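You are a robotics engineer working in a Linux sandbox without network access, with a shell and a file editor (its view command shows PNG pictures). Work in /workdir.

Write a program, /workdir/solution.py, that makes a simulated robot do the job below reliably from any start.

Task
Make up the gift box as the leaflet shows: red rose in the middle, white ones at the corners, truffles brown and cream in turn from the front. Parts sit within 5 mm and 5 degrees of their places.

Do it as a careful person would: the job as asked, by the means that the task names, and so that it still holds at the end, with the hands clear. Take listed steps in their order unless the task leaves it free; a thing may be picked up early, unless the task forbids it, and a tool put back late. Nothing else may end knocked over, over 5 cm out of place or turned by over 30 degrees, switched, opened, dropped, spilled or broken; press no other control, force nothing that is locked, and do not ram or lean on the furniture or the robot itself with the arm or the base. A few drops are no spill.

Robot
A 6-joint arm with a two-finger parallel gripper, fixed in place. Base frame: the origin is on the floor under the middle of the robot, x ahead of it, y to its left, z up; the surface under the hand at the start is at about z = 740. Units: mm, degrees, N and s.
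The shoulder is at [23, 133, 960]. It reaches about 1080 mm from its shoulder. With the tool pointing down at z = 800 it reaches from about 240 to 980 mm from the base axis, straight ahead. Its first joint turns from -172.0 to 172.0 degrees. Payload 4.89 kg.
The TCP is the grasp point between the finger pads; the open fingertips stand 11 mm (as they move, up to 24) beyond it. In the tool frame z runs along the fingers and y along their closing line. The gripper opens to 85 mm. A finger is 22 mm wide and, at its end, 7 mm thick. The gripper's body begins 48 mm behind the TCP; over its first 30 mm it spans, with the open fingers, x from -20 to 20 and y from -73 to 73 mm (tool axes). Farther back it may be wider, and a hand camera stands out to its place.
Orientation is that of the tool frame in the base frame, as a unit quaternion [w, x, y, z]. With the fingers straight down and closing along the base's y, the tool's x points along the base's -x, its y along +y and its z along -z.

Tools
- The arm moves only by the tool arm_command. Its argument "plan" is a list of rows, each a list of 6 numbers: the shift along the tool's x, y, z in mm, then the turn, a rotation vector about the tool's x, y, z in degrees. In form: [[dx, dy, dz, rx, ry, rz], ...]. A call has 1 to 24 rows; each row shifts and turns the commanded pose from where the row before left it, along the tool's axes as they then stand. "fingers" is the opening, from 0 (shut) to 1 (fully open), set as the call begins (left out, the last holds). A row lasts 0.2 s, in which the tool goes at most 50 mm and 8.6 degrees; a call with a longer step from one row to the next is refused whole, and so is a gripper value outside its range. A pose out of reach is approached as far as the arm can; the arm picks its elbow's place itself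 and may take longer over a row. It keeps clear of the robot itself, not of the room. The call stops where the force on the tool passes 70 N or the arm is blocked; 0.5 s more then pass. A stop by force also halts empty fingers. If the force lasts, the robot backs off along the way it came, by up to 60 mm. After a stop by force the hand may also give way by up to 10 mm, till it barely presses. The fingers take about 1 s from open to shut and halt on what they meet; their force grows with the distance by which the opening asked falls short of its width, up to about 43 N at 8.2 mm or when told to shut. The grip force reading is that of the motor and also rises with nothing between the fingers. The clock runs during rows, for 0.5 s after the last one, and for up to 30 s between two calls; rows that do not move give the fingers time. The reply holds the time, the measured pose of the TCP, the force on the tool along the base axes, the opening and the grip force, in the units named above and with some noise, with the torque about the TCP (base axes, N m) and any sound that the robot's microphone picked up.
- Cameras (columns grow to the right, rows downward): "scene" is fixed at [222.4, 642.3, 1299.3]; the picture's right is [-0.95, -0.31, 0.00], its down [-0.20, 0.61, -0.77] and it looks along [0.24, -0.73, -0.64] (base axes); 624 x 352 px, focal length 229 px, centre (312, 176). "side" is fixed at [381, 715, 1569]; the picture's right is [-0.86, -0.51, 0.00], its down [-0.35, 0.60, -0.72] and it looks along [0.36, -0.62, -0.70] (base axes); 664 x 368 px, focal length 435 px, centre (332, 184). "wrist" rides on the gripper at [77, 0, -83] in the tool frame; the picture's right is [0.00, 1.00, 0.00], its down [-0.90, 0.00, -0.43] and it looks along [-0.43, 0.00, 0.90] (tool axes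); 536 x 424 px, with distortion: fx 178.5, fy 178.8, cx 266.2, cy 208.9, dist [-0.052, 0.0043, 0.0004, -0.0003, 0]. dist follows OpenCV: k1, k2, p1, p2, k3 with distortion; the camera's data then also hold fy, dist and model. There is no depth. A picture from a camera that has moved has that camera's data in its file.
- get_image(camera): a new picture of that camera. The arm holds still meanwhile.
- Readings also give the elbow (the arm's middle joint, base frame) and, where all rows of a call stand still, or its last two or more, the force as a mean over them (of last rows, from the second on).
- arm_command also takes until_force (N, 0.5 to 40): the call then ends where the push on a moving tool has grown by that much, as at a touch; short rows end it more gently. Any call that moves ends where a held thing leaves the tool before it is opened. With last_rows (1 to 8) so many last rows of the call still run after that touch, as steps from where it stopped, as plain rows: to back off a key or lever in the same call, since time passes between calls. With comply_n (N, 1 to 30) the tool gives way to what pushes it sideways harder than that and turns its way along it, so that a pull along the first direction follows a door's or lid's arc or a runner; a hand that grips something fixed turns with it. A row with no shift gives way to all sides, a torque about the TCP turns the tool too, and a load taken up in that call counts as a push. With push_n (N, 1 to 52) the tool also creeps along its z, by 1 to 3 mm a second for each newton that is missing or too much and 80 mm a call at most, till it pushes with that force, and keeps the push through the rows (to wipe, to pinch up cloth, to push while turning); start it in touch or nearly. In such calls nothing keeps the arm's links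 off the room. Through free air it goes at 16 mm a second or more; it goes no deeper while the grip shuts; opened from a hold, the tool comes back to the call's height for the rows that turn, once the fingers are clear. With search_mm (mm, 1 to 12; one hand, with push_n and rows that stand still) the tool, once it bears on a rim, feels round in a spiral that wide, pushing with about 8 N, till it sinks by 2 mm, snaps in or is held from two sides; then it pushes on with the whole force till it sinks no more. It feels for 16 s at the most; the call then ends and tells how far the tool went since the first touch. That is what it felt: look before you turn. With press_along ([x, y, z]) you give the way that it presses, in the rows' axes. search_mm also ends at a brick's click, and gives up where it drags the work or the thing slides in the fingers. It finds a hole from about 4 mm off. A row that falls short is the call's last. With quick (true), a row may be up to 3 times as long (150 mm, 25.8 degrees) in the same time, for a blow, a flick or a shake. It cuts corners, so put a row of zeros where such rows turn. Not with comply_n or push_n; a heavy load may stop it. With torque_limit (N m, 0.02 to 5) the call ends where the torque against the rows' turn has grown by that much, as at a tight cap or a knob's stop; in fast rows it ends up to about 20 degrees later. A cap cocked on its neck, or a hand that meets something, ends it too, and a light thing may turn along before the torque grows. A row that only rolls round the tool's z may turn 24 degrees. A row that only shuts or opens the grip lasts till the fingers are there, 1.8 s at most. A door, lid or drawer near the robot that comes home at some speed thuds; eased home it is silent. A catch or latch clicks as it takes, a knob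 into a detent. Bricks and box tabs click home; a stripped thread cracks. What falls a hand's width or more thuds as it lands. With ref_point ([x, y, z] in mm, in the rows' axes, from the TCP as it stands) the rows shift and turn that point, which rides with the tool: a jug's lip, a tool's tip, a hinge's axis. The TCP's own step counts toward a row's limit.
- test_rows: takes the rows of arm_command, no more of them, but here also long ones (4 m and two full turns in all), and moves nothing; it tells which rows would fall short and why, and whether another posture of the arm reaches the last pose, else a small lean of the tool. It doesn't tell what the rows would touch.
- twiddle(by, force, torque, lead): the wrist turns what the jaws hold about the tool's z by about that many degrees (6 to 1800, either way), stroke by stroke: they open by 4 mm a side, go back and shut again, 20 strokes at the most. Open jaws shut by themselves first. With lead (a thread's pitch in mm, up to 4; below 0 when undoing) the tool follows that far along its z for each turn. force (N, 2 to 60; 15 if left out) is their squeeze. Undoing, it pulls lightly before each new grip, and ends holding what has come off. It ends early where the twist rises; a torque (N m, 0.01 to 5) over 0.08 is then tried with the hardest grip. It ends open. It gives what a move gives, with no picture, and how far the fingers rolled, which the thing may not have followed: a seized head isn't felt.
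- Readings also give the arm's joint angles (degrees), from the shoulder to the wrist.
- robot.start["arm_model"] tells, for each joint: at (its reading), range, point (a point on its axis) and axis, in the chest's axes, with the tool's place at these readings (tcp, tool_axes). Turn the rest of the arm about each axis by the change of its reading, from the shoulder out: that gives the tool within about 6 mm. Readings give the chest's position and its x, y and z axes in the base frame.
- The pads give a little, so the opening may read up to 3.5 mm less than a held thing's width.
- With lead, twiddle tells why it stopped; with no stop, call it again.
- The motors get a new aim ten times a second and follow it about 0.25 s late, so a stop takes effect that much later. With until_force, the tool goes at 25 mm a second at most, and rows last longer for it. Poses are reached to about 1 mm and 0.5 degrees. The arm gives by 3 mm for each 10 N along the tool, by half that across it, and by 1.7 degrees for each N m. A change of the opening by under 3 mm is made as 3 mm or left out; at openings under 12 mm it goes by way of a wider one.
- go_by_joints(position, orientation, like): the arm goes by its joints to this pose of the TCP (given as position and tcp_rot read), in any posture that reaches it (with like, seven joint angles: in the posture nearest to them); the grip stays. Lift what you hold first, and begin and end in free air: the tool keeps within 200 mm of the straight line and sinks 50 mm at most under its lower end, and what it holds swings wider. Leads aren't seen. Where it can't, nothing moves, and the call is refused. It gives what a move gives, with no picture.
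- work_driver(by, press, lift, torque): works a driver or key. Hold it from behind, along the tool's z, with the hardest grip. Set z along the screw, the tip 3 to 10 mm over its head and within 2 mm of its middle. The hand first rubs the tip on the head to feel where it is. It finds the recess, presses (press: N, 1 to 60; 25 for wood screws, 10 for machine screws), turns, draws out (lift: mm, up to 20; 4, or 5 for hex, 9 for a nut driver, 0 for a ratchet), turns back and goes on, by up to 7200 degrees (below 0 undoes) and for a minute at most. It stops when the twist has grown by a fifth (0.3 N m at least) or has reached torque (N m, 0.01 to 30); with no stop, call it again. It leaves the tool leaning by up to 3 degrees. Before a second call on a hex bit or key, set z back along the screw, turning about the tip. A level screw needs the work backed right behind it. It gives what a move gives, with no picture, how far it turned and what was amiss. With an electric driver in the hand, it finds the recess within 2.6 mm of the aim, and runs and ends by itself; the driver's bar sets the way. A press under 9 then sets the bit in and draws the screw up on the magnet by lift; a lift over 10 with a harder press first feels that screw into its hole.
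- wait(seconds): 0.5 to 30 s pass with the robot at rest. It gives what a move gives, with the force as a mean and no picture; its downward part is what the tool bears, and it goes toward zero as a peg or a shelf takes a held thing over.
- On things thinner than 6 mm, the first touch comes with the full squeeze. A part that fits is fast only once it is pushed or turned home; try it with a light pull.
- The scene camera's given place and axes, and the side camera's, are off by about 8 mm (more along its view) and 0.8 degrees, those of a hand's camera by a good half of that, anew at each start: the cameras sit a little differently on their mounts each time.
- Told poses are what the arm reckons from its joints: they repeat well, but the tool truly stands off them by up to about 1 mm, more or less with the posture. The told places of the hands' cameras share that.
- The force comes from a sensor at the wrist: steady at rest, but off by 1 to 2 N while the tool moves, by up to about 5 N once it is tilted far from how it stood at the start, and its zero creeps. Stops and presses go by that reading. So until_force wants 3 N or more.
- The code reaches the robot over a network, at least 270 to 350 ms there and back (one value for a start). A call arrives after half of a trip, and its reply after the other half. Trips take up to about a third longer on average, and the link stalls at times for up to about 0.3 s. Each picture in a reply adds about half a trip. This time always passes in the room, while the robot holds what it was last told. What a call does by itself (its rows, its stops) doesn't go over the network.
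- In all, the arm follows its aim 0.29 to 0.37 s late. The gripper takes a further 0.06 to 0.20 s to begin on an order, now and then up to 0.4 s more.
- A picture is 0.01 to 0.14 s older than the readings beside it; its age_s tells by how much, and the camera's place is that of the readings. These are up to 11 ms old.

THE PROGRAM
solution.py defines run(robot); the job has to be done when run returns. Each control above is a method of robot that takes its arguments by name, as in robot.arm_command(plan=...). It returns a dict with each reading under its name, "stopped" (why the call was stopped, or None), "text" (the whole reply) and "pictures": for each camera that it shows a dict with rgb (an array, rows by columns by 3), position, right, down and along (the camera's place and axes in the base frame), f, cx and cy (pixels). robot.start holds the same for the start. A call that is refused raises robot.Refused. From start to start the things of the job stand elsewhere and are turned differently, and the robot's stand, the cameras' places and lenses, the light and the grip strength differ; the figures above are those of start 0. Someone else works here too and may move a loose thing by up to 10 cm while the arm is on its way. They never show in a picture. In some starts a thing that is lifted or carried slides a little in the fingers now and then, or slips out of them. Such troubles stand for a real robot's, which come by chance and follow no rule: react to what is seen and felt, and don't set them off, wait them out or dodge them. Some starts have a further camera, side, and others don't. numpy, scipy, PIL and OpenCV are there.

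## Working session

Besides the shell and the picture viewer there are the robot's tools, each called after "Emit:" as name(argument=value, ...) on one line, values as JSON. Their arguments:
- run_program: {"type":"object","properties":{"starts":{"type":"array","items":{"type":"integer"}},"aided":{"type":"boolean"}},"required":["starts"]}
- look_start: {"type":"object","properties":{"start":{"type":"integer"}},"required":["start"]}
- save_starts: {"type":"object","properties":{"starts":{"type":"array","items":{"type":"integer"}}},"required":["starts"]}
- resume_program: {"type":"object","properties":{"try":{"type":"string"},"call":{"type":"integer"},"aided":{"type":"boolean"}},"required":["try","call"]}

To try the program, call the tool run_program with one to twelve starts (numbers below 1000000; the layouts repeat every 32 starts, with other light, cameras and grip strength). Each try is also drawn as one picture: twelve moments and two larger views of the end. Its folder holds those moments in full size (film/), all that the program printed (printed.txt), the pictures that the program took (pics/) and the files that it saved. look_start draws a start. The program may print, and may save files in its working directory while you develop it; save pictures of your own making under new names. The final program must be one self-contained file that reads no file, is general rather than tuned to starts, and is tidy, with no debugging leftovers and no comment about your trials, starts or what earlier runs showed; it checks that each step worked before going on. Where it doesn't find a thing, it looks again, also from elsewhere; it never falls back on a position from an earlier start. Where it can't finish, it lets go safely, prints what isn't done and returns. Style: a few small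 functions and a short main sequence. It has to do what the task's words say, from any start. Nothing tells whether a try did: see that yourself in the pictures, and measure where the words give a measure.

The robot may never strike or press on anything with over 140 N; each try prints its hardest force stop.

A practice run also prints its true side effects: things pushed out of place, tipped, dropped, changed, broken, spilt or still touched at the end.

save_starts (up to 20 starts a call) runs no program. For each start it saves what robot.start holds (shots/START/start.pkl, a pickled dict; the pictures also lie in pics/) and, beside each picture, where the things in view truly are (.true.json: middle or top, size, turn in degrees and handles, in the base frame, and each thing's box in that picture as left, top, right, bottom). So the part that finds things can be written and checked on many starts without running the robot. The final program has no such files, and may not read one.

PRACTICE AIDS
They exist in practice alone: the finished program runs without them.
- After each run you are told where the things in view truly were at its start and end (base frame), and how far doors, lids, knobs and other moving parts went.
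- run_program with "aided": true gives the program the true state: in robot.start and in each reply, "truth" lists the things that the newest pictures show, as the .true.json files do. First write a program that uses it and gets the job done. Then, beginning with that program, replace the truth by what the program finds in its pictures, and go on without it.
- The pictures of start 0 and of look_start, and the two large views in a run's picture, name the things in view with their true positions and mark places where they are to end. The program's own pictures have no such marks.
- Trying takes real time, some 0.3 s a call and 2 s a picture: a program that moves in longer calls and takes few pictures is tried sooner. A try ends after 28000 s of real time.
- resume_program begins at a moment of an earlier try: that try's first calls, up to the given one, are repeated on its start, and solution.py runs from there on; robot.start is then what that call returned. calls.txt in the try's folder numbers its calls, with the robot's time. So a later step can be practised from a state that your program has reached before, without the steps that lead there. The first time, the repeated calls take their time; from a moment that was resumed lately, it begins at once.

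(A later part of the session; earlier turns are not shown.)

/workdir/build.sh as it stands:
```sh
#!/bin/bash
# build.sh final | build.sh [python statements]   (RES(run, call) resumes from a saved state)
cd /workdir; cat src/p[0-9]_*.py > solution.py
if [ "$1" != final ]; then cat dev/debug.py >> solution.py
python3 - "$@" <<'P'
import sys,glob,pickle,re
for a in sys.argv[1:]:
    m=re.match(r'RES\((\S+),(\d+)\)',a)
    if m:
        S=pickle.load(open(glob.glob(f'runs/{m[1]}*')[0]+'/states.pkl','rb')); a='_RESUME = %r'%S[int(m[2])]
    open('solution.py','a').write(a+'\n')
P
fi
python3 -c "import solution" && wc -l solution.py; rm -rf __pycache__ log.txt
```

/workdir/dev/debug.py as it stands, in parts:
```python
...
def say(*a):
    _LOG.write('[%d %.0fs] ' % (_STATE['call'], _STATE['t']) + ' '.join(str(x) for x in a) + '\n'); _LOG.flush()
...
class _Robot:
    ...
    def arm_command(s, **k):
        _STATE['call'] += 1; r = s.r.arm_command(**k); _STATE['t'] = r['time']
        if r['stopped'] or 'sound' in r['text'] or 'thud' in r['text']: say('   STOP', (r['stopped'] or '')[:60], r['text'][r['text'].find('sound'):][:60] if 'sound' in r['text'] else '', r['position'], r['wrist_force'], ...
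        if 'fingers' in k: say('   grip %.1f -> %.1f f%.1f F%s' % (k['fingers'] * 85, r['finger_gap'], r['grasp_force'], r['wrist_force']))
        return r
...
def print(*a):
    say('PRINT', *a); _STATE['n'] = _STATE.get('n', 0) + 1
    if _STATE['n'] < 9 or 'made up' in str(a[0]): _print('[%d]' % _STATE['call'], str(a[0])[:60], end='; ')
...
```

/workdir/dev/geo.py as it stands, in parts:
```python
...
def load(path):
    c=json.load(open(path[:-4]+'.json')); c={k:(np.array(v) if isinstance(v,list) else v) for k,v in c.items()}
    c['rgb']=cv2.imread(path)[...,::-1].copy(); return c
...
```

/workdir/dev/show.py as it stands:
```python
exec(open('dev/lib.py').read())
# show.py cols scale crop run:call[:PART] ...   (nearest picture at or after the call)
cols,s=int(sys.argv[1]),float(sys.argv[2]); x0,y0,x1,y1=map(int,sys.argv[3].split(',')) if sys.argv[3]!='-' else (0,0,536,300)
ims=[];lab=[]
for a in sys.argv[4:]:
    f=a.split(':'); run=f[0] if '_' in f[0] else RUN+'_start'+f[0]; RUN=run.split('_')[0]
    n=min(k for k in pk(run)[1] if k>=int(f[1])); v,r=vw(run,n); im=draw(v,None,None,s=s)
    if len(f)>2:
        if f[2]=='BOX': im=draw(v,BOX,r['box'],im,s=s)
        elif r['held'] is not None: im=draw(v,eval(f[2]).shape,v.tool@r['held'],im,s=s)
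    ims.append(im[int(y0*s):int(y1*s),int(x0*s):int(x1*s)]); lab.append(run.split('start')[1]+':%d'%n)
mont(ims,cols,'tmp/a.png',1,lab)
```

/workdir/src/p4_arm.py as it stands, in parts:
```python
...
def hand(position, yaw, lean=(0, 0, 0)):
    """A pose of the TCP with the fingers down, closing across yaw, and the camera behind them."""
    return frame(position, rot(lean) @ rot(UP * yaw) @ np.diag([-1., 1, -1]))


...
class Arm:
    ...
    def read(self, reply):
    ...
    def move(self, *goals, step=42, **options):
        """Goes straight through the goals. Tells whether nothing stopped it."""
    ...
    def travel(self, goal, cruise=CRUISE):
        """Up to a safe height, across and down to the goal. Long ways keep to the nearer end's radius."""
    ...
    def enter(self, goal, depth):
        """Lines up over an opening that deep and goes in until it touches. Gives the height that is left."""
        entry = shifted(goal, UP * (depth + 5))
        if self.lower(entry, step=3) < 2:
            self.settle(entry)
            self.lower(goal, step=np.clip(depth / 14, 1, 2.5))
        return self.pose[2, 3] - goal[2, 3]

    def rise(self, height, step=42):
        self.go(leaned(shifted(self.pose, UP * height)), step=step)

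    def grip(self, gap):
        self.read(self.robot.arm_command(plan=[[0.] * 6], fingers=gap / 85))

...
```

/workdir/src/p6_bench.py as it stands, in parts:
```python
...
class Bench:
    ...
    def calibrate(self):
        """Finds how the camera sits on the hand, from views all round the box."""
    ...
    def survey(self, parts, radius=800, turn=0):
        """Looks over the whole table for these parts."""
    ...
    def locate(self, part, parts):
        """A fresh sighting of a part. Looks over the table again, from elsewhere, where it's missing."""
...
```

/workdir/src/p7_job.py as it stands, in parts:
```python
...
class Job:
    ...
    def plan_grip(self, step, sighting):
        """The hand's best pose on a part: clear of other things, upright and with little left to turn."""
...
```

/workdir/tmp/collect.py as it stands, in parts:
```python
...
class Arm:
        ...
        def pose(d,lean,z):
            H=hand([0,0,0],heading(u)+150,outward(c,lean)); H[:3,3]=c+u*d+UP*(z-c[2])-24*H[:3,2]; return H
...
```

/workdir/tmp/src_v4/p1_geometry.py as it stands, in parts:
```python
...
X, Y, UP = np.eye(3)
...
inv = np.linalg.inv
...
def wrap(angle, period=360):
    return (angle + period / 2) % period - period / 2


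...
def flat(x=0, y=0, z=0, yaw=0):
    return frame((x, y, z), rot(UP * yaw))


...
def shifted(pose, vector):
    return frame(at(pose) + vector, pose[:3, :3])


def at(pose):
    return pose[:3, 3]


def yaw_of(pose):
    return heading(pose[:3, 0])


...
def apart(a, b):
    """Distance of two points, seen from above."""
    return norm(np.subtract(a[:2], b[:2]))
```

```bash
cd /workdir; for d in runs/03[25]*; do echo -n "${d#runs/}: "; grep -m1 "grip 0.0 -> 6" $d/log.txt | awk '{printf "%s ", $7}'; grep "grip 29.5" $d/log.txt | head -9 | awk '{printf "%s/%s ", $6,$7}'; echo; done; cat > tmp/exp.py <<'P'
def run(robot):
    pass
P
./build.sh "$(cat tmp/exp.py)"; python3 dev/show.py 4 2 170,100,370,330 035_start156:482 156:491 156:496 156:537
```

```text
032_start120: 
032_start123: f18.4 34.0/f10.4 34.4/f10.3 34.4/f10.6 34.4/f10.8 34.0/f10.3 33.2/f7.9 32.8/f7.3 33.2/f8.4 33.2/f8.1 
032_start125: f37.1 33.5/f15.3 32.8/f12.3 32.4/f14.0 32.8/f14.9 32.8/f14.3 32.8/f9.8 33.1/f11.7 32.8/f10.7 32.8/f10.7 
032_start126: f38.7 33.9/f11.6 33.9/f12.3 33.9/f12.7 33.6/f12.2 34.5/f14.0 33.3/f7.9 33.3/f10.9 32.7/f7.7 33.6/f11.0 
032_start130: f20.3 34.3/f8.1 34.3/f8.3 34.3/f8.7 34.3/f8.9 34.3/f8.0 33.6/f6.7 33.6/f5.8 33.6/f6.8 33.1/f6.2 
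032_start136: f37.9 33.2/f12.4 34.0/f14.7 33.2/f12.9 33.2/f13.2 33.6/f13.3 33.2/f10.2 32.8/f9.0 33.2/f11.3 33.6/f11.6 
035_start133: 33.7/f12.9 34.0/f13.7 34.0/f13.6 33.7/f13.7 33.7/f13.3 33.3/f8.5 33.3/f8.7 32.9/f9.2 33.3/f9.3 
035_start134: f18.7 
035_start137: f38.4 33.2/f14.7 32.8/f13.9 32.8/f15.6 33.2/f15.4 32.8/f14.1 32.8/f10.8 32.8/f11.0 32.8/f10.4 32.8/f10.5 
035_start143: f30.2 32.8/f10.0 33.5/f13.1 33.2/f15.4 32.8/f12.2 32.8/f12.5 32.8/f10.5 32.8/f8.8 32.5/f8.4 33.5/f12.5 
035_start149: f41.1 32.4/f10.8 33.2/f13.6 32.8/f14.4 33.2/f14.7 33.2/f15.8 32.4/f10.9 32.8/f11.9 32.4/f11.1 33.6/f15.0 
035_start152: f22.7 
035_start154: f37.3 33.7/f14.0 34.3/f13.7 33.2/f13.2 33.7/f12.9 33.2/f13.0 33.2/f10.1 32.8/f8.3 33.2/f10.5 32.8/f10.0 
035_start156: f35.4 32.5/f9.4 33.2/f13.8 32.8/f1.1 32.0/f9.8 32.5/f9.5 30.0/f1.2 30.0/f0.2 30.0/f0.9 30.0/f0.2 
1375 solution.py
```

View /workdir/tmp/a.png

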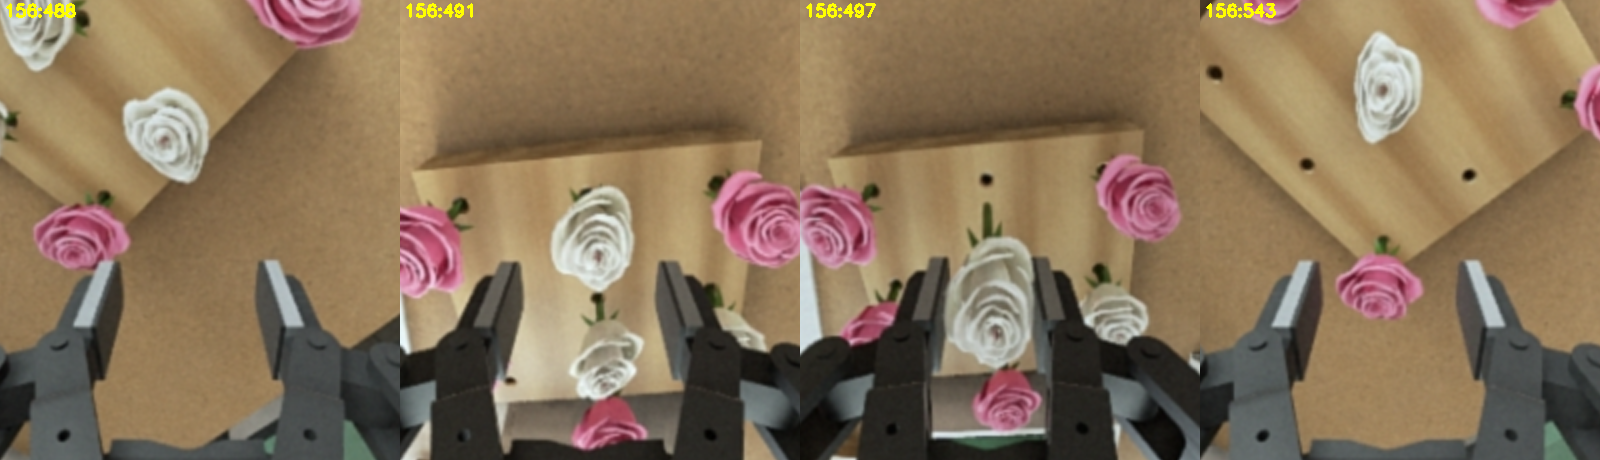

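Emit:
resume_program(try="035_start156", call=494)

```text
start 156: the program ran to its end; ended at 1152 s after 0 calls; force stops 0; side effects: gift rose0 broken; gift rose8 broken; gift rose0 is still touched; picture: runs/036_start156/film.png
truly, at the start (base frame, mm): wooden gift box middle [838.0, -34.0, 770.0], turned -93.0 degrees; plywood divider middle [658.0, -47.0, 771.0], turned -12.0 degrees; plastic liner middle [700.0, -327.0, 758.0], turned 180.0 degrees; foam bar middle [926.0, -243.0, 762.0], turned 13.0 degrees; foam bar middle [919.0, -338.0, 762.0], turned 3.0 degrees; foam bar middle [965.0, -425.0, 762.0], turned -4.0 degrees; short rose middle [850.0, 319.0, 795.0], turned -91.0 degrees; short rose middle [926.0, 320.0, 795.0], turned -51.0 degrees; short rose middle [772.0, 170.0, 795.0], turned -11.0 degrees; short rose middle [846.0, 170.0, 795.0], turned 29.0 degrees; short rose middle [924.0, 166.0, 795.0], turned 69.0 degrees; short rose middle [771.0, 321.0, 795.0], turned 109.0 degrees; short rose middle [922.0, 243.0, 795.0], turned 149.0 degrees; short rose middle [772.0, 244.0, 795.0], turned -171.0 degrees; short rose middle [848.0, 243.0, 795.0], turned -131.0 degrees; truffle insert middle [774.0, -573.0, 765.0], turned 79.0 degrees
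truly, at the end (base frame, mm): wooden gift box middle [838.0, -34.0, 770.0], turned -93.0 degrees; plywood divider middle [834.0, -91.0, 773.0], turned -93.0 degrees; plastic liner middle [840.0, 5.0, 766.0], turned -93.0 degrees; foam bar middle [785.0, 7.0, 774.0], turned -93.0 degrees; foam bar middle [895.0, 1.0, 774.0], turned 87.0 degrees; foam bar middle [839.0, 4.0, 774.0], turned 87.0 degrees; short rose middle [849.0, 319.0, 795.0], turned -91.0 degrees; short rose middle [926.0, 320.0, 795.0], turned -51.0 degrees; short rose middle [898.0, 58.0, 801.0], turned -30.0 degrees; short rose middle [846.0, 170.0, 795.0], turned 29.0 degrees; short rose middle [837.0, 3.0, 801.0], turned -33.0 degrees; short rose middle [771.0, 321.0, 795.0], turned 109.0 degrees; short rose middle [922.0, 243.0, 795.0], turned 149.0 degrees; short rose middle [772.0, 244.0, 795.0], turned -171.0 degrees; short rose middle [848.0, 242.0, 795.0], turned -131.0 degrees; truffle insert middle [832.0, -129.0, 773.0], turned -92.0 degrees
```

```bash
cd /workdir; cat > tmp/exp.py <<'P'
def run(robot):
    r = _Robot(robot); arm = Arm(robot)
    def curve(name, lo=25):
        out = []
        for x in np.arange(37, lo, -1.):
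            arm.grip(x); a = (arm.gap, arm.squeeze); arm.read(robot.arm_command(plan=[[0.] * 6] * 2)); out.append('%d:%.1f/%.1f' % (x, arm.gap, arm.squeeze)); arm.grip(45)
        say(name, *out); arm.grip(52); arm.rise(60)
    curve('w8')
    for name, x, y, yaw in (('w0', 850.4, 318.1, 84), ('w6', 921.3, 242.1, 146.5), ('p7', 771.4, 242.6, -175.7), ('p5', 770.8, 321.5, 106.8)):
        g = hand([x, y, 832.3], yaw); arm.travel(shifted(g, UP * 45)); arm.enter(g, 28); curve(name)
P
./build.sh "$(cat tmp/exp.py)"
```

```text
1383 solution.py
```

Emit:
resume_program(try="035_start156", call=484)

```text
start 156: the program ran to its end; ended at 1467 s after 210 calls; force stops 0; side effects: gift rose0 broken; gift rose5 broken; gift rose6 broken; gift rose7 broken; gift rose8 broken; picture: runs/037_start156/film.png
truly, at the start (base frame, mm): wooden gift box middle [838.0, -34.0, 770.0], turned -93.0 degrees; plywood divider middle [658.0, -47.0, 771.0], turned -12.0 degrees; plastic liner middle [700.0, -327.0, 758.0], turned 180.0 degrees; foam bar middle [926.0, -243.0, 762.0], turned 13.0 degrees; foam bar middle [919.0, -338.0, 762.0], turned 3.0 degrees; foam bar middle [965.0, -425.0, 762.0], turned -4.0 degrees; short rose middle [850.0, 319.0, 795.0], turned -91.0 degrees; short rose middle [926.0, 320.0, 795.0], turned -51.0 degrees; short rose middle [772.0, 170.0, 795.0], turned -11.0 degrees; short rose middle [846.0, 170.0, 795.0], turned 29.0 degrees; short rose middle [924.0, 166.0, 795.0], turned 69.0 degrees; short rose middle [771.0, 321.0, 795.0], turned 109.0 degrees; short rose middle [922.0, 243.0, 795.0], turned 149.0 degrees; short rose middle [772.0, 244.0, 795.0], turned -171.0 degrees; short rose middle [848.0, 243.0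, 795.0], turned -131.0 degrees; truffle insert middle [774.0, -573.0, 765.0], turned 79.0 degrees
truly, at the end (base frame, mm): wooden gift box middle [838.0, -34.0, 770.0], turned -93.0 degrees; plywood divider middle [834.0, -91.0, 773.0], turned -93.0 degrees; plastic liner middle [840.0, 5.0, 766.0], turned -93.0 degrees; foam bar middle [785.0, 7.0, 774.0], turned -93.0 degrees; foam bar middle [895.0, 1.0, 774.0], turned 87.0 degrees; foam bar middle [839.0, 4.0, 774.0], turned 87.0 degrees; short rose middle [849.0, 317.0, 795.0], turned -93.0 degrees; short rose middle [925.0, 321.0, 795.0], turned -51.0 degrees; short rose middle [898.0, 58.0, 801.0], turned -30.0 degrees; short rose middle [845.0, 170.0, 795.0], turned 29.0 degrees; short rose middle [837.0, 3.0, 801.0], turned -33.0 degrees; short rose middle [772.0, 319.0, 795.0], turned 111.0 degrees; short rose middle [921.0, 242.0, 795.0], turned 142.0 degrees; short rose middle [771.0, 245.0, 795.0], turned -171.0 degrees; short rose middle [848.0, 241.0, 795.0], turned -136.0 degrees; truffle insert middle [832.0, -129.0, 773.0], turned -92.0 degrees
```

```bash
cd /workdir; cut -c1-400 $(ls -d runs/037*)/log.txt | grep -v enter
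```

```text
[0 0s] w8 37:37.2/1.0 36:36.8/1.4 35:35.2/0.1 34:34.5/0.1 33:34.0/1.1 32:33.2/2.9 31:30.8/0.6 30:30.5/2.0 29:30.0/4.5 28:29.5/5.2 27:29.2/5.9 26:28.8/8.3
[0 0s] w0 37:37.2/0.6 36:36.8/1.3 35:35.2/0.0 34:34.5/0.1 33:33.5/1.1 32:32.0/0.4 31:31.5/0.9 30:30.8/3.9 29:29.5/2.4 28:28.8/4.9 27:28.5/8.5 26:27.2/3.3
[0 0s] w6 37:37.5/0.0 36:37.2/0.5 35:36.5/3.4 34:35.5/4.9 33:32.8/1.0 32:32.5/1.4 31:31.5/1.3 30:30.8/0.7 29:29.5/5.4 28:30.0/4.8 27:29.2/9.6 26:29.2/11.2
[0 0s] p7 37:37.2/0.0 36:36.0/0.1 35:35.2/0.0 34:34.5/1.3 33:33.2/0.0 32:32.8/0.7 31:31.5/0.0 30:30.5/1.0 29:29.5/1.3 28:29.2/1.4 27:28.5/4.2 26:28.0/5.4
[0 0s] p5 37:37.2/0.0 36:36.5/0.1 35:35.5/0.4 34:33.5/0.1 33:33.2/1.7 32:32.8/1.8 31:32.5/4.3 30:30.5/1.1 29:31.2/0.1 28:28.8/1.6 27:28.5/3.5 26:28.0/5.7
```

```bash
cd /workdir; cat > tmp/exp.py <<'P'
TREAT = {0: [33], 2: [31.5], 6: [30], 8: [28.5], 1: [32], 3: [30], 5: [28], 7: [33.5] * 5, 4: [26]}
def run(robot):
    truth = [t for t in robot.start['truth'] if 'rose' in t['name']]
    job = Job(_Robot(robot)); arm, bench = job.arm, job.bench
    bench.calibrate(); bench.survey(job.parts)
    for step in job.todo[-9:]:
        part = step.part
        s = bench.locate(part, job.parts); goal, pose = job.plan_grip(step, s)
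        i = int(np.argmin([apart(t['centre'], at(pose)) for t in truth]))
        arm.grip(52); arm.travel(shifted(goal, UP * 45)); arm.enter(goal, 28); out = []
        for x in TREAT[i]:
            arm.grip(x); out.append('%.1f: %.1f/%.1f' % (x, arm.gap, arm.squeeze))
            for n in (2, 20):
                rep = arm.read(robot.arm_command(plan=[[0.] * 6] * n)); out.append('%.1f/%.1f' % (arm.gap, arm.squeeze))
            arm.grip(45)
        say('RES', i, part.name[:4], 'dyaw %.0f' % wrap(yaw_of(goal) - truth[i]['yaw'], 180), *out); bench.loose.remove(s); arm.rise(60)
P
./build.sh "$(cat tmp/exp.py)"
```

```text
1389 solution.py
```

Emit:
run_program(starts=[156,149], aided=true)

```text
start 156: the program ran to its end; ended at 376 s after 155 calls; force stops 0; side effects: gift rose0 broken; gift rose4 broken; gift rose8 broken; picture: runs/038_start156/film.png
truly, at the start (base frame, mm): wooden gift box middle [838.0, -34.0, 770.0], turned -93.0 degrees; plywood divider middle [658.0, -47.0, 771.0], turned -12.0 degrees; plastic liner middle [700.0, -327.0, 758.0], turned 180.0 degrees; foam bar middle [926.0, -243.0, 762.0], turned 13.0 degrees; foam bar middle [919.0, -338.0, 762.0], turned 3.0 degrees; foam bar middle [965.0, -425.0, 762.0], turned -4.0 degrees; short rose middle [850.0, 319.0, 795.0], turned -91.0 degrees; short rose middle [926.0, 320.0, 795.0], turned -51.0 degrees; short rose middle [772.0, 170.0, 795.0], turned -11.0 degrees; short rose middle [846.0, 170.0, 795.0], turned 29.0 degrees; short rose middle [924.0, 166.0, 795.0], turned 69.0 degrees; short rose middle [771.0, 321.0, 795.0], turned 109.0 degrees; short rose middle [922.0, 243.0, 795.0], turned 149.0 degrees; short rose middle [772.0, 244.0, 795.0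], turned -171.0 degrees; short rose middle [848.0, 243.0, 795.0], turned -131.0 degrees; truffle insert middle [774.0, -573.0, 765.0], turned 79.0 degrees
truly, at the end (base frame, mm): wooden gift box middle [838.0, -34.0, 770.0], turned -93.0 degrees; plywood divider middle [658.0, -47.0, 771.0], turned -12.0 degrees; plastic liner middle [700.0, -327.0, 758.0], turned 180.0 degrees; foam bar middle [926.0, -243.0, 762.0], turned 13.0 degrees; foam bar middle [919.0, -338.0, 762.0], turned 3.0 degrees; foam bar middle [965.0, -425.0, 762.0], turned -4.0 degrees; short rose middle [850.0, 319.0, 795.0], turned -91.0 degrees; short rose middle [923.0, 318.0, 795.0], turned -51.0 degrees; short rose middle [772.0, 171.0, 795.0], turned -11.0 degrees; short rose middle [845.0, 170.0, 795.0], turned 29.0 degrees; short rose middle [924.0, 165.0, 795.0], turned 68.0 degrees; short rose middle [771.0, 320.0, 795.0], turned 110.0 degrees; short rose middle [922.0, 242.0, 795.0], turned 148.0 degrees; short rose middle [774.0, 245.0, 795.0], turned -170.0 degrees; short rose middle [848.0, 243.0, 795.0], turned -131.0 degrees; truffle insert middle [774.0, -573.0, 765.0], turned 79.0 degrees

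start 149: the program ran to its end; ended at 372 s after 154 calls; force stops 0; side effects: gift rose4 broken; picture: runs/038_start149/film.png
truly, at the start (base frame, mm): wooden gift box middle [639.0, -303.0, 770.0], turned -135.0 degrees; plywood divider middle [523.0, -212.0, 771.0], turned -48.0 degrees; plastic liner middle [393.0, -416.0, 758.0], turned -136.0 degrees; foam bar middle [558.0, -513.0, 762.0], turned -45.0 degrees; foam bar middle [536.0, -728.0, 762.0], turned -154.0 degrees; foam bar middle [328.0, -666.0, 762.0], turned 142.0 degrees; short rose middle [929.0, -74.0, 795.0], turned -142.0 degrees; short rose middle [977.0, -133.0, 795.0], turned -102.0 degrees; short rose middle [764.0, -107.0, 795.0], turned -62.0 degrees; short rose middle [810.0, -165.0, 795.0], turned -22.0 degrees; short rose middle [856.0, -229.0, 795.0], turned 18.0 degrees; short rose middle [880.0, -12.0, 795.0], turned 58.0 degrees; short rose middle [915.0, -179.0, 795.0], turned 98.0 degrees; short rose middle [821.0, -61.0, 795.0], turned 138.0 degrees; short rose middle [868.0, -121.0, 795.0], turned 178.0 degrees; truffle insert middle [287.0, -501.0, 765.0], turned -133.0 degrees
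truly, at the end (base frame, mm): wooden gift box middle [639.0, -303.0, 770.0], turned -135.0 degrees; plywood divider middle [523.0, -212.0, 771.0], turned -48.0 degrees; plastic liner middle [393.0, -416.0, 758.0], turned -136.0 degrees; foam bar middle [558.0, -513.0, 762.0], turned -45.0 degrees; foam bar middle [536.0, -728.0, 762.0], turned -154.0 degrees; foam bar middle [328.0, -666.0, 762.0], turned 142.0 degrees; short rose middle [928.0, -75.0, 795.0], turned -142.0 degrees; short rose middle [977.0, -133.0, 795.0], turned -102.0 degrees; short rose middle [764.0, -107.0, 795.0], turned -62.0 degrees; short rose middle [809.0, -164.0, 795.0], turned -22.0 degrees; short rose middle [855.0, -229.0, 795.0], turned 17.0 degrees; short rose middle [880.0, -12.0, 795.0], turned 59.0 degrees; short rose middle [913.0, -179.0, 795.0], turned 97.0 degrees; short rose middle [821.0, -62.0, 795.0], turned 139.0 degrees; short rose middle [868.0, -121.0, 795.0], turned 178.0 degrees; truffle insert middle [287.0, -501.0, 765.0], turned -133.0 degrees
```

```bash
cd /workdir; for d in runs/038*; do echo $d; grep RES $d/log.txt | cut -d' ' -f4- | sort; done
```

```text
runs/038_start149
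0 whit dyaw -6 33.0: 35.2/5.9 35.2/6.2 35.2/6.1
1 pink dyaw -3 32.0: 34.0/6.1 34.0/5.4 34.0/5.4
2 whit dyaw -6 31.5: 34.4/8.3 34.4/8.2 34.4/8.3
3 pink dyaw -4 30.0: 32.8/10.8 32.8/11.0 32.8/10.3
4 red  dyaw -7 26.0: 30.0/15.7 30.0/16.0 30.0/16.0
5 pink dyaw -4 28.0: 32.0/16.0 32.0/15.7 32.0/16.2
6 whit dyaw -11 30.0: 33.2/13.5 33.2/13.5 33.2/13.7
7 pink dyaw -4 33.5: 34.0/2.2 34.0/1.5 34.0/1.8 33.5: 34.4/1.4 34.4/1.7 34.4/1.4 33.5: 34.0/2.2 34.0/1.9 34.0/2.4 33.5: 34.4/1.5 34.4/1.2 34.4/1.2 33.5: 34.4/0.8 34.4/1.1 34.4/0.6
8 whit dyaw -5 28.5: 31.6/15.8 31.6/15.9 31.6/15.8
runs/038_start156
0 whit dyaw -4 33.0: 32.8/0.1 32.8/0.1 32.8/0.1
1 pink dyaw 5 32.0: 34.8/9.8 34.8/10.2 34.8/9.5
2 whit dyaw -8 31.5: 34.5/9.6 34.5/9.8 34.5/9.8
3 pink dyaw -4 30.0: 32.8/9.0 32.8/9.4 32.8/9.2
4 red  dyaw -5 26.0: 29.2/12.0 29.2/11.5 29.2/12.4
5 pink dyaw -4 28.0: 31.5/12.9 31.5/12.0 31.5/12.4
6 whit dyaw -3 30.0: 33.5/13.5 33.5/13.9 33.5/13.8
7 pink dyaw -4 33.5: 34.5/2.7 34.5/2.1 34.5/2.6 33.5: 33.2/0.0 33.5/0.0 33.5/0.0 33.5: 33.5/0.0 33.5/0.1 33.5/0.1 33.5: 33.5/0.2 33.5/0.0 33.5/0.0 33.5: 33.5/0.1 33.5/0.1 33.5/0.1
8 whit dyaw -6 28.5: 31.2/11.3 31.2/11.9 31.2/11.3
```

```bash
cd /workdir; cat > tmp/exp.py <<'P'
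A = [43, 40, 37, 34, 31]; B = [41.5, 38.5, 35.5, 32.5, 29.5]
TREAT = {0: A, 2: [38, 30], 6: B, 8: A, 1: A, 3: B, 5: [36, 30], 7: A, 4: B}
def run(robot):
    truth = [t for t in robot.start['truth'] if 'rose' in t['name']]
    job = Job(_Robot(robot)); arm, bench = job.arm, job.bench
    bench.calibrate(); bench.survey(job.parts)
    for step in job.todo[-9:]:
        part = step.part
        s = bench.locate(part, job.parts); goal, pose = job.plan_grip(step, s)
        i = int(np.argmin([apart(t['centre'], at(pose)) for t in truth]))
        arm.grip(52); arm.travel(shifted(goal, UP * 45)); arm.enter(goal, 28); out = []
        f0 = np.array(arm.read(robot.arm_command(plan=[[0.] * 6] * 3))['wrist_force'])
        for x in TREAT[i]:
            rep = arm.read(robot.arm_command(plan=[[0.] * 6], fingers=x / 85)); st = 'L' if rep['stopped'] else ''
            rep = arm.read(robot.arm_command(plan=[[0.] * 6] * 3)); F = arm.pose[:3, :3].T @ (rep['wrist_force'] - f0)
            if x < 41: out.append('%.1f:%s %.1f/%.1f F(%.1f %.1f %.1f)' % (x, st, arm.gap, arm.squeeze, *F))
        arm.grip(45)
        say('RES', i, part.name[:4], 'dyaw %.0f' % wrap(yaw_of(goal) - truth[i]['yaw'], 180), 'off', (inv(goal) @ np.r_[truth[i]['centre'], 1])[:2], 'tilt', truth[i]['tilt'], *out); bench.loose.remove(s); arm.rise(60)
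P
./build.sh "$(cat tmp/exp.py)"
```

```text
1391 solution.py
```

Emit:
run_program(starts=[156], aided=true)

```text
start 156: the program ran to its end; ended at 398 s after 194 calls; force stops 0; side effects: gift rose0 broken; gift rose1 broken; gift rose3 broken; gift rose6 broken; gift rose8 broken; picture: runs/039_start156/film.png
truly, at the start (base frame, mm): wooden gift box middle [838.0, -34.0, 770.0], turned -93.0 degrees; plywood divider middle [658.0, -47.0, 771.0], turned -12.0 degrees; plastic liner middle [700.0, -327.0, 758.0], turned 180.0 degrees; foam bar middle [926.0, -243.0, 762.0], turned 13.0 degrees; foam bar middle [919.0, -338.0, 762.0], turned 3.0 degrees; foam bar middle [965.0, -425.0, 762.0], turned -4.0 degrees; short rose middle [850.0, 319.0, 795.0], turned -91.0 degrees; short rose middle [926.0, 320.0, 795.0], turned -51.0 degrees; short rose middle [772.0, 170.0, 795.0], turned -11.0 degrees; short rose middle [846.0, 170.0, 795.0], turned 29.0 degrees; short rose middle [924.0, 166.0, 795.0], turned 69.0 degrees; short rose middle [771.0, 321.0, 795.0], turned 109.0 degrees; short rose middle [922.0, 243.0, 795.0], turned 149.0 degrees; short rose middle [772.0, 244.0, 795.0], turned -171.0 degrees; short rose middle [848.0, 243.0, 795.0], turned -131.0 degrees; truffle insert middle [774.0, -573.0, 765.0], turned 79.0 degrees
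truly, at the end (base frame, mm): wooden gift box middle [838.0, -34.0, 770.0], turned -93.0 degrees; plywood divider middle [658.0, -47.0, 771.0], turned -12.0 degrees; plastic liner middle [700.0, -327.0, 758.0], turned 180.0 degrees; foam bar middle [926.0, -243.0, 762.0], turned 13.0 degrees; foam bar middle [919.0, -338.0, 762.0], turned 3.0 degrees; foam bar middle [965.0, -425.0, 762.0], turned -4.0 degrees; short rose middle [850.0, 319.0, 795.0], turned -91.0 degrees; short rose middle [921.0, 319.0, 795.0], turned -51.0 degrees; short rose middle [772.0, 171.0, 795.0], turned -11.0 degrees; short rose middle [845.0, 170.0, 795.0], turned 29.0 degrees; short rose middle [924.0, 165.0, 795.0], turned 69.0 degrees; short rose middle [770.0, 320.0, 795.0], turned 112.0 degrees; short rose middle [922.0, 242.0, 795.0], turned 148.0 degrees; short rose middle [774.0, 244.0, 795.0], turned -171.0 degrees; short rose middle [848.0, 242.0, 795.0], turned -131.0 degrees; truffle insert middle [774.0, -573.0, 765.0], turned 79.0 degrees
```

```bash
cd /workdir; for d in runs/039*; do echo $d; grep RES $d/log.txt | cut -d' ' -f4- | sort; done
```

```text
runs/039_start156
0 whit dyaw -4 off [ 1.  -0.4] tilt 2 40.0: 40.0/0.0 F(0.5 0.1 0.1) 37.0: 37.2/0.7 F(0.2 -0.1 -0.1) 34.0:L 34.0/0.1 F(0.0 -0.9 0.0) 31.0: 32.5/3.3 F(-0.1 -0.5 -0.1)
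1 pink dyaw 4 off [-0.4  0.7] tilt 2 40.0: 39.5/0.0 F(-0.2 0.2 -0.1) 37.0: 37.2/1.1 F(-0.1 0.3 -0.2) 34.0:L 34.5/0.7 F(0.2 0.2 -0.3) 31.0:L 32.0/1.4 F(0.1 0.5 -0.3)
2 whit dyaw -9 off [ 0.3 -4.9] tilt 3 38.0: 38.0/0.1 F(-0.1 0.3 0.1) 30.0: 33.2/14.0 F(-0.0 0.1 -2.6)
3 pink dyaw -2 off [ 0.7 -2.6] tilt 2 38.5: 38.5/0.0 F(0.0 0.1 0.0) 35.5: 35.5/0.3 F(0.1 -0.2 0.2) 32.5:L 32.8/0.5 F(0.0 0.4 0.2) 29.5:L 30.0/0.7 F(-0.2 0.2 0.0)
4 red  dyaw -6 off [-2.4 -1.8] tilt 3 38.5: 38.5/0.1 F(-0.2 -0.4 0.2) 35.5: 36.0/1.0 F(-0.4 -0.1 -0.1) 32.5: 34.8/5.8 F(-0.5 -0.1 -2.6) 29.5: 32.0/10.5 F(-0.2 0.0 -2.8)
5 pink dyaw -3 off [-1.6  2.3] tilt 2 36.0: 36.5/0.1 F(0.2 -0.0 0.1) 30.0: 32.5/10.3 F(0.2 -0.3 0.1)
6 whit dyaw -4 off [-1.6  2. ] tilt 3 38.5: 38.8/0.0 F(0.1 -0.1 0.1) 35.5:L 35.5/0.1 F(-0.3 -0.4 -0.0) 32.5:L 32.5/0.8 F(-0.1 -0.2 0.5) 29.5:L 30.5/1.3 F(-0.1 -0.1 0.5)
7 pink dyaw -4 off [-1.3 -0.3] tilt 2 40.0: 40.0/0.0 F(0.2 0.0 -0.1) 37.0: 36.8/0.1 F(-0.1 -0.2 -0.0) 34.0: 34.5/1.6 F(0.3 -0.4 0.1) 31.0: 33.2/6.2 F(-0.1 -0.2 -0.0)
8 whit dyaw -6 off [-1.   0.6] tilt 2 40.0: 40.0/0.0 F(0.1 -0.2 0.3) 37.0: 37.2/0.1 F(-0.0 -0.3 0.0) 34.0:L 34.5/0.1 F(-0.4 -0.3 0.5) 31.0: 31.5/4.5 F(-0.2 -0.4 -0.1)
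```

```bash
cd /workdir; cat > tmp/exp.py <<'P'
def run(robot):
    truth = [t for t in robot.start['truth'] if 'rose' in t['name']]
    job = Job(_Robot(robot)); arm, bench = job.arm, job.bench; rng = np.random.default_rng(1); data = []
    bench.calibrate(); bench.survey(job.parts)
    def g(x):
        rep = arm.read(robot.arm_command(plan=[[0.] * 6], fingers=x / 85)); return rep
    for step in job.todo[-9:]:
        part = step.part
        s = bench.locate(part, job.parts); goal, pose = job.plan_grip(step, s)
        i = int(np.argmin([apart(t['centre'], at(pose)) for t in truth]))
        g(52); arm.travel(shifted(goal, UP * 45)); arm.enter(goal, 28); w = 35.5
        for k in range(30):
            a = w + rng.choice([1.5, 3, 5, 7, 9, 11, 13, 16, 19, 22]); b = w - rng.choice([3, 4, 5, 6, 6.5])
            if k == 0: a, b = 52, 30
            g(a); t0 = g(a)['time']; rep = g(b); st = bool(rep['stopped']); dt = rep['time'] - t0
            arm.read(robot.arm_command(plan=[[0.] * 6] * 2)); w1 = arm.gap + arm.squeeze / 6.2
            data.append((i, k, w, a, b, arm.gap, arm.squeeze, w1, st, dt)); w = w1
            if w < 28: break
        g(50); bench.loose.remove(s); arm.rise(60)
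    np.save('data.npy', data)
P
./build.sh "$(cat tmp/exp.py)"
```

```text
1393 solution.py
```

Emit:
run_program(starts=[156,149], aided=true)

```text
start 156: the program ran to its end; ended at 1664 s after 997 calls; force stops 0; side effects: gift rose0 broken; gift rose1 broken; gift rose2 broken; gift rose3 broken; gift rose4 broken; gift rose5 broken; picture: runs/040_start156/film.png
truly, at the start (base frame, mm): wooden gift box middle [838.0, -34.0, 770.0], turned -93.0 degrees; plywood divider middle [658.0, -47.0, 771.0], turned -12.0 degrees; plastic liner middle [700.0, -327.0, 758.0], turned 180.0 degrees; foam bar middle [926.0, -243.0, 762.0], turned 13.0 degrees; foam bar middle [919.0, -338.0, 762.0], turned 3.0 degrees; foam bar middle [965.0, -425.0, 762.0], turned -4.0 degrees; short rose middle [850.0, 319.0, 795.0], turned -91.0 degrees; short rose middle [926.0, 320.0, 795.0], turned -51.0 degrees; short rose middle [772.0, 170.0, 795.0], turned -11.0 degrees; short rose middle [846.0, 170.0, 795.0], turned 29.0 degrees; short rose middle [924.0, 166.0, 795.0], turned 69.0 degrees; short rose middle [771.0, 321.0, 795.0], turned 109.0 degrees; short rose middle [922.0, 243.0, 795.0], turned 149.0 degrees; short rose middle [772.0, 244.0, 795.0], turned -171.0 degrees; short rose middle [848.0, 243.0, 795.0], turned -131.0 degrees; truffle insert middle [774.0, -573.0, 765.0], turned 79.0 degrees
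truly, at the end (base frame, mm): wooden gift box middle [838.0, -34.0, 770.0], turned -93.0 degrees; plywood divider middle [658.0, -47.0, 771.0], turned -12.0 degrees; plastic liner middle [700.0, -327.0, 758.0], turned 180.0 degrees; foam bar middle [926.0, -243.0, 762.0], turned 13.0 degrees; foam bar middle [919.0, -338.0, 762.0], turned 3.0 degrees; foam bar middle [965.0, -425.0, 762.0], turned -4.0 degrees; short rose middle [852.0, 321.0, 795.0], turned -92.0 degrees; short rose middle [922.0, 321.0, 795.0], turned -57.0 degrees; short rose middle [773.0, 174.0, 795.0], turned -21.0 degrees; short rose middle [843.0, 169.0, 795.0], turned 35.0 degrees; short rose middle [925.0, 164.0, 794.0], turned 52.0 degrees; short rose middle [770.0, 319.0, 795.0], turned 120.0 degrees; short rose middle [921.0, 241.0, 795.0], turned 140.0 degrees; short rose middle [774.0, 243.0, 795.0], turned -160.0 degrees; short rose middle [850.0, 242.0, 795.0], turned -129.0 degrees; truffle insert middle [774.0, -573.0, 765.0], turned 79.0 degrees

start 149: the program ran to its end; ended at 1849 s after 1178 calls; force stops 0; side effects: gift rose0 broken; gift rose1 broken; gift rose2 broken; gift rose3 broken; gift rose4 broken; gift rose5 broken; picture: runs/040_start149/film.png
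truly, at the start (base frame, mm): wooden gift box middle [639.0, -303.0, 770.0], turned -135.0 degrees; plywood divider middle [523.0, -212.0, 771.0], turned -48.0 degrees; plastic liner middle [393.0, -416.0, 758.0], turned -136.0 degrees; foam bar middle [558.0, -513.0, 762.0], turned -45.0 degrees; foam bar middle [536.0, -728.0, 762.0], turned -154.0 degrees; foam bar middle [328.0, -666.0, 762.0], turned 142.0 degrees; short rose middle [929.0, -74.0, 795.0], turned -142.0 degrees; short rose middle [977.0, -133.0, 795.0], turned -102.0 degrees; short rose middle [764.0, -107.0, 795.0], turned -62.0 degrees; short rose middle [810.0, -165.0, 795.0], turned -22.0 degrees; short rose middle [856.0, -229.0, 795.0], turned 18.0 degrees; short rose middle [880.0, -12.0, 795.0], turned 58.0 degrees; short rose middle [915.0, -179.0, 795.0], turned 98.0 degrees; short rose middle [821.0, -61.0, 795.0], turned 138.0 degrees; short rose middle [868.0, -121.0, 795.0], turned 178.0 degrees; truffle insert middle [287.0, -501.0, 765.0], turned -133.0 degrees
truly, at the end (base frame, mm): wooden gift box middle [639.0, -303.0, 770.0], turned -135.0 degrees; plywood divider middle [523.0, -212.0, 771.0], turned -48.0 degrees; plastic liner middle [393.0, -416.0, 758.0], turned -136.0 degrees; foam bar middle [558.0, -513.0, 762.0], turned -45.0 degrees; foam bar middle [536.0, -728.0, 762.0], turned -154.0 degrees; foam bar middle [328.0, -666.0, 762.0], turned 142.0 degrees; short rose middle [929.0, -76.0, 795.0], turned -145.0 degrees; short rose middle [975.0, -131.0, 795.0], turned -100.0 degrees; short rose middle [763.0, -105.0, 795.0], turned -75.0 degrees; short rose middle [804.0, -163.0, 795.0], turned -14.0 degrees; short rose middle [851.0, -230.0, 794.0],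 turned 1.0 degrees; short rose middle [877.0, -14.0, 795.0], turned 69.0 degrees; short rose middle [909.0, -179.0, 795.0], turned 93.0 degrees; short rose middle [820.0, -63.0, 795.0], turned 151.0 degrees; short rose middle [866.0, -123.0, 795.0], turned -177.0 degrees; truffle insert middle [287.0, -501.0, 765.0], turned -133.0 degrees
```

```bash
cd /workdir; cat > tmp/an.py <<'P'
import numpy as np,glob,sys
np.set_printoptions(precision=2,suppress=True,linewidth=200)
for f in sorted(glob.glob(f'runs/{sys.argv[1]}*/data.npy')):
    D=np.load(f); print(f,len(D))
    for i in range(9):
        d=D[D[:,0]==i]; print(' r%d'%i,' '.join('%.0f'%(10*x-300) for x in d[:,7]))
    D=D[D[:,1]>0]; dent=(D[:,2]-D[:,7])>.9
    for name,v in (('from',np.round(D[:,3]-D[:,2],1)),('short',np.round(D[:,2]-D[:,4],1))):
        print(' ',name,' '.join('%g:%d/%d'%(u,dent[v==u].sum(),(v==u).sum()) for u in np.unique(v)))
P
python3 tmp/an.py 040
```

```text
runs/040_start149/data.npy 266
 r0 61 61 59 59 58 56 62 59 56 56 58 58 54 56 56 55 52 52 48 45 33 30 33 34 30 33 31 33 30 16
 r1 54 52 54 50 50 46 42 42 45 39 40 35 29 33 26 25 25 0 -6 -2 -2 1 -7 -9 3 -22
 r2 60 33 28 24 28 25 21 17 19 16 23 22 17 20 21 17 19 21 17 28 12 19 17 17 17 19 17 17 17 17
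 r3 42 45 43 38 33 31 25 20 17 12 11 13 5 9 -10 -12 -18 -8 -14 -15 -13 -16 -10 -12 -10 -17 -12 -19 -11 -20
 r4 48 36 37 32 -12 -14 -9 -15 -8 -15 -6 -15 -14 -9 -17 -8 -17 -13 -17 -16 -7 -15 -13 -3 -7 -7 -11 -14 -15 1
 r5 44 50 41 45 40 45 16 10 18 10 10 21 9 8 6 14 5 4 7 4 4 6 7 11 8 9 8 10 7 2
 r6 51 43 50 49 52 50 50 51 46 49 46 44 38 41 37 34 37 33 37 26 28 28 30 34 33 10 9 12 17 10
 r7 41 41 36 22 25 24 20 21 21 21 14 18 10 12 9 6 8 13 2 11 6 3 5 -2 1 2 0 2 7 -1
 r8 48 54 46 46 40 36 37 41 37 35 31 34 34 29 33 29 36 32 34 33 33 26 34 26 30 24 25 20 22 18
  from 1.5:2/27 3:0/23 5:2/21 7:3/27 9:0/25 11:2/23 13:1/22 16:3/32 19:1/30 22:2/27
  short 3:9/50 4:3/58 5:1/47 6:1/54 6.5:2/48
runs/040_start156/data.npy 221
 r0 7 -17 -15 -13 -16 -14 -17 -21
 r1 74 66 69 62 57 56 54 44 38 41 39 45 41 47 42 46 42 45 39 40 48 40 45 41 45 42 41 44 40 43
 r2 56 33 36 35 36 36 17 16 13 13 23 20 16 13 22 16 15 20 12 10 10 12 3 20 5 -8 5 -7 2 -9
 r3 50 49 37 32 33 33 32 24 20 15 15 16 13 11 15 13 14 23 -6 1 -6 -7 3 -7 -5 0 -6 4 -8 4
 r4 46 33 14 9 10 9 8 0 5 3 5 0 2 5 2 -1 -15 -12 -14 -14 -6 -15 -12 -5 -8 -8 -13 -15 -16 1
 r5 40 15 17 13 14 13 17 9 19 10 9 8 3 1 14 -2 5 -3 0 -5 5 -21
 r6 42 39 29 28 23 13 -13 -19 -4 -17 -19 -15 -16 -11 -20 -10 -19 -16 -10 -17 -10 -13 -15 -18 -14 -19 -22
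 r7 43 40 41 43 41 31 27 28 24 24 20 21 16 17 11 13 9 10 9 11 10 9 14 13 10 12 8 8 10 11
 r8 47 44 28 18 5 -1 1 6 7 6 -12 -18 -11 -20
  from 1.5:2/22 3:2/18 5:3/19 7:3/21 9:4/22 11:2/22 13:1/14 16:6/25 19:6/27 22:1/22
  short 3:14/36 4:4/49 5:3/39 6:5/47 6.5:4/41
```

```bash
cd /workdir; cat > tmp/an2.py <<'P'
import numpy as np,glob,sys
np.set_printoptions(precision=1,suppress=True,linewidth=200)
for f in sorted(glob.glob(f'runs/{sys.argv[1]}*/data.npy')):
    D=np.load(f); D=D[D[:,1]>0]; dent=(D[:,2]-D[:,7])>1.4
    print(f)
    for d in D[dent]: print('  r%d k%d w%.1f a+%.1f b-%.1f gap-b %.1f F%.1f dent %.1f L%d dt%.2f'%(d[0],d[1],d[2],d[3]-d[2],d[2]-d[4],d[5]-d[4],d[6],d[2]-d[7],d[8],d[9]))
    print(np.percentile(D[~dent,9],[0,10,25,50,75,90,100]), D[~dent,8].sum())
P
python3 tmp/an2.py 040
```

```text
runs/040_start149/data.npy
  r4 k4 w33.2 a+5.0 b-4.0 gap-b -0.4 F0.1 dent 4.4 L0 dt2.70
  r2 k1 w36.0 a+5.0 b-3.0 gap-b 0.2 F0.4 dent 2.7 L0 dt1.50
  r2 k20 w32.8 a+1.5 b-6.0 gap-b 2.8 F9.9 dent 1.6 L0 dt2.10
  r6 k25 w33.3 a+16.0 b-3.0 gap-b 0.5 F1.5 dent 2.2 L1 dt2.10
  r3 k14 w30.9 a+7.0 b-3.0 gap-b 0.9 F1.1 dent 1.9 L0 dt1.40
  r5 k6 w34.5 a+11.0 b-3.0 gap-b 0.1 F0.3 dent 2.8 L1 dt2.50
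  r1 k17 w32.5 a+7.0 b-3.0 gap-b 0.5 F0.1 dent 2.5 L0 dt2.50
  r1 k25 w30.3 a+16.0 b-3.0 gap-b 0.3 F1.1 dent 2.6 L1 dt2.20
[1.3 1.5 1.6 2.1 2.3 2.4 2.7] 2.0
runs/040_start156/data.npy
  r4 k2 w33.3 a+1.5 b-3.0 gap-b 0.9 F1.0 dent 2.0 L1 dt1.90
  r4 k16 w29.9 a+22.0 b-3.0 gap-b 1.1 F3.2 dent 1.4 L1 dt3.10
  r2 k1 w35.6 a+5.0 b-3.0 gap-b 0.6 F0.9 dent 2.2 L1 dt2.20
  r2 k6 w33.6 a+9.0 b-3.0 gap-b 0.9 F1.0 dent 2.0 L1 dt2.20
  r2 k24 w32.0 a+7.0 b-3.0 gap-b 1.0 F2.8 dent 1.5 L0 dt1.40
  r8 k2 w34.4 a+19.0 b-6.0 gap-b 2.4 F12.2 dent 1.7 L0 dt2.60
  r8 k10 w30.6 a+19.0 b-3.0 gap-b 0.9 F1.8 dent 1.8 L0 dt1.60
  r0 k1 w30.7 a+19.0 b-3.0 gap-b 0.3 F1.9 dent 2.4 L1 dt2.40
  r6 k6 w31.3 a+3.0 b-4.0 gap-b 1.2 F1.4 dent 2.6 L1 dt2.10
  r5 k1 w34.0 a+11.0 b-3.0 gap-b 0.5 F0.1 dent 2.5 L0 dt1.30
  r5 k15 w31.4 a+19.0 b-3.0 gap-b 1.1 F2.1 dent 1.5 L1 dt2.30
  r5 k21 w30.5 a+11.0 b-4.0 gap-b 1.0 F2.6 dent 2.6 L0 dt2.20
  r3 k18 w32.3 a+16.0 b-4.0 gap-b 0.9 F1.4 dent 2.9 L1 dt2.30
[1.3 1.6 2.2 2.3 2.4 2.5 3.1] 7.0
```

```bash
cd /workdir; cat > tmp/exp.py <<'P'
def run(robot):
    truth = [t for t in robot.start['truth'] if 'rose' in t['name']]
    job = Job(_Robot(robot)); arm, bench = job.arm, job.bench; rng = np.random.default_rng(int(truth[0]['centre'][0])); data = []
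    bench.calibrate(); bench.survey(job.parts)
    def g(x): return arm.read(robot.arm_command(plan=[[0.] * 6], fingers=x / 85))
    def trial(pose, b):
        arm.move(pose, step=10); L = bool(g(b)['stopped'])
        if L: arm.read(robot.arm_command(plan=[[0.] * 6] * 3))
        r = arm.gap, arm.squeeze, arm.gap + arm.squeeze / 6.2, L; g(52); return r
    for step in job.todo[-9:]:
        part = step.part
        s = bench.locate(part, job.parts); goal, pose = job.plan_grip(step, s)
        i = int(np.argmin([apart(t['centre'], at(pose)) for t in truth]))
        g(52); arm.travel(shifted(goal, UP * 45)); arm.enter(goal, 28)
        first = trial(goal, 30); w = first[2]; data.append((i, -1, 35.3, 0, 0, 0, 0, 5.3, *first, *first))
        for k in range(22):
            dyaw, dx, dy, dz, short = rng.uniform(-15, 15), rng.uniform(-4, 4), rng.uniform(-3, 3), rng.choice([-8, 0, 7]), rng.uniform(4, 7)
            t = trial(goal @ flat(dx, dy, dz, dyaw), w - short); ref = trial(goal, min(w, t[2]) - 5.3)
            data.append((i, k, w, dyaw, dx, dy, dz, short, *t, *ref)); w = ref[2]
            if w < 28: break
        bench.loose.remove(s); arm.rise(60); np.save('data.npy', data)
P
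./build.sh "$(cat tmp/exp.py)"; cat > tmp/an.py <<'P'
import numpy as np,glob,sys
for f in sorted(glob.glob(f'runs/{sys.argv[1]}*/data.npy')):
    D=np.load(f); print(f,len(D),'first',' '.join('%d:%.1f/%.0f'%(d[0],d[8],d[9]) for d in D[D[:,1]<0])); D=D[D[:,1]>=0]
    dent=D[:,2]-D[:,14]
    print('  small dents',((dent>.8)&(dent<1.6)).sum(),'mean',dent[dent<1.6].mean().round(2))
    for d in D[dent>=1.6]: print('  r%d k%d w%.1f yaw%.0f x%.0f y%.0f z%.0f s%.1f | dw%.1f F%.0f L%d | dw%.1f F%.0f L%d'%(*d[:8],d[10]-d[2],d[9],d[11],d[14]-d[2],d[13],d[15]))
P
```

```text
1394 solution.py
```

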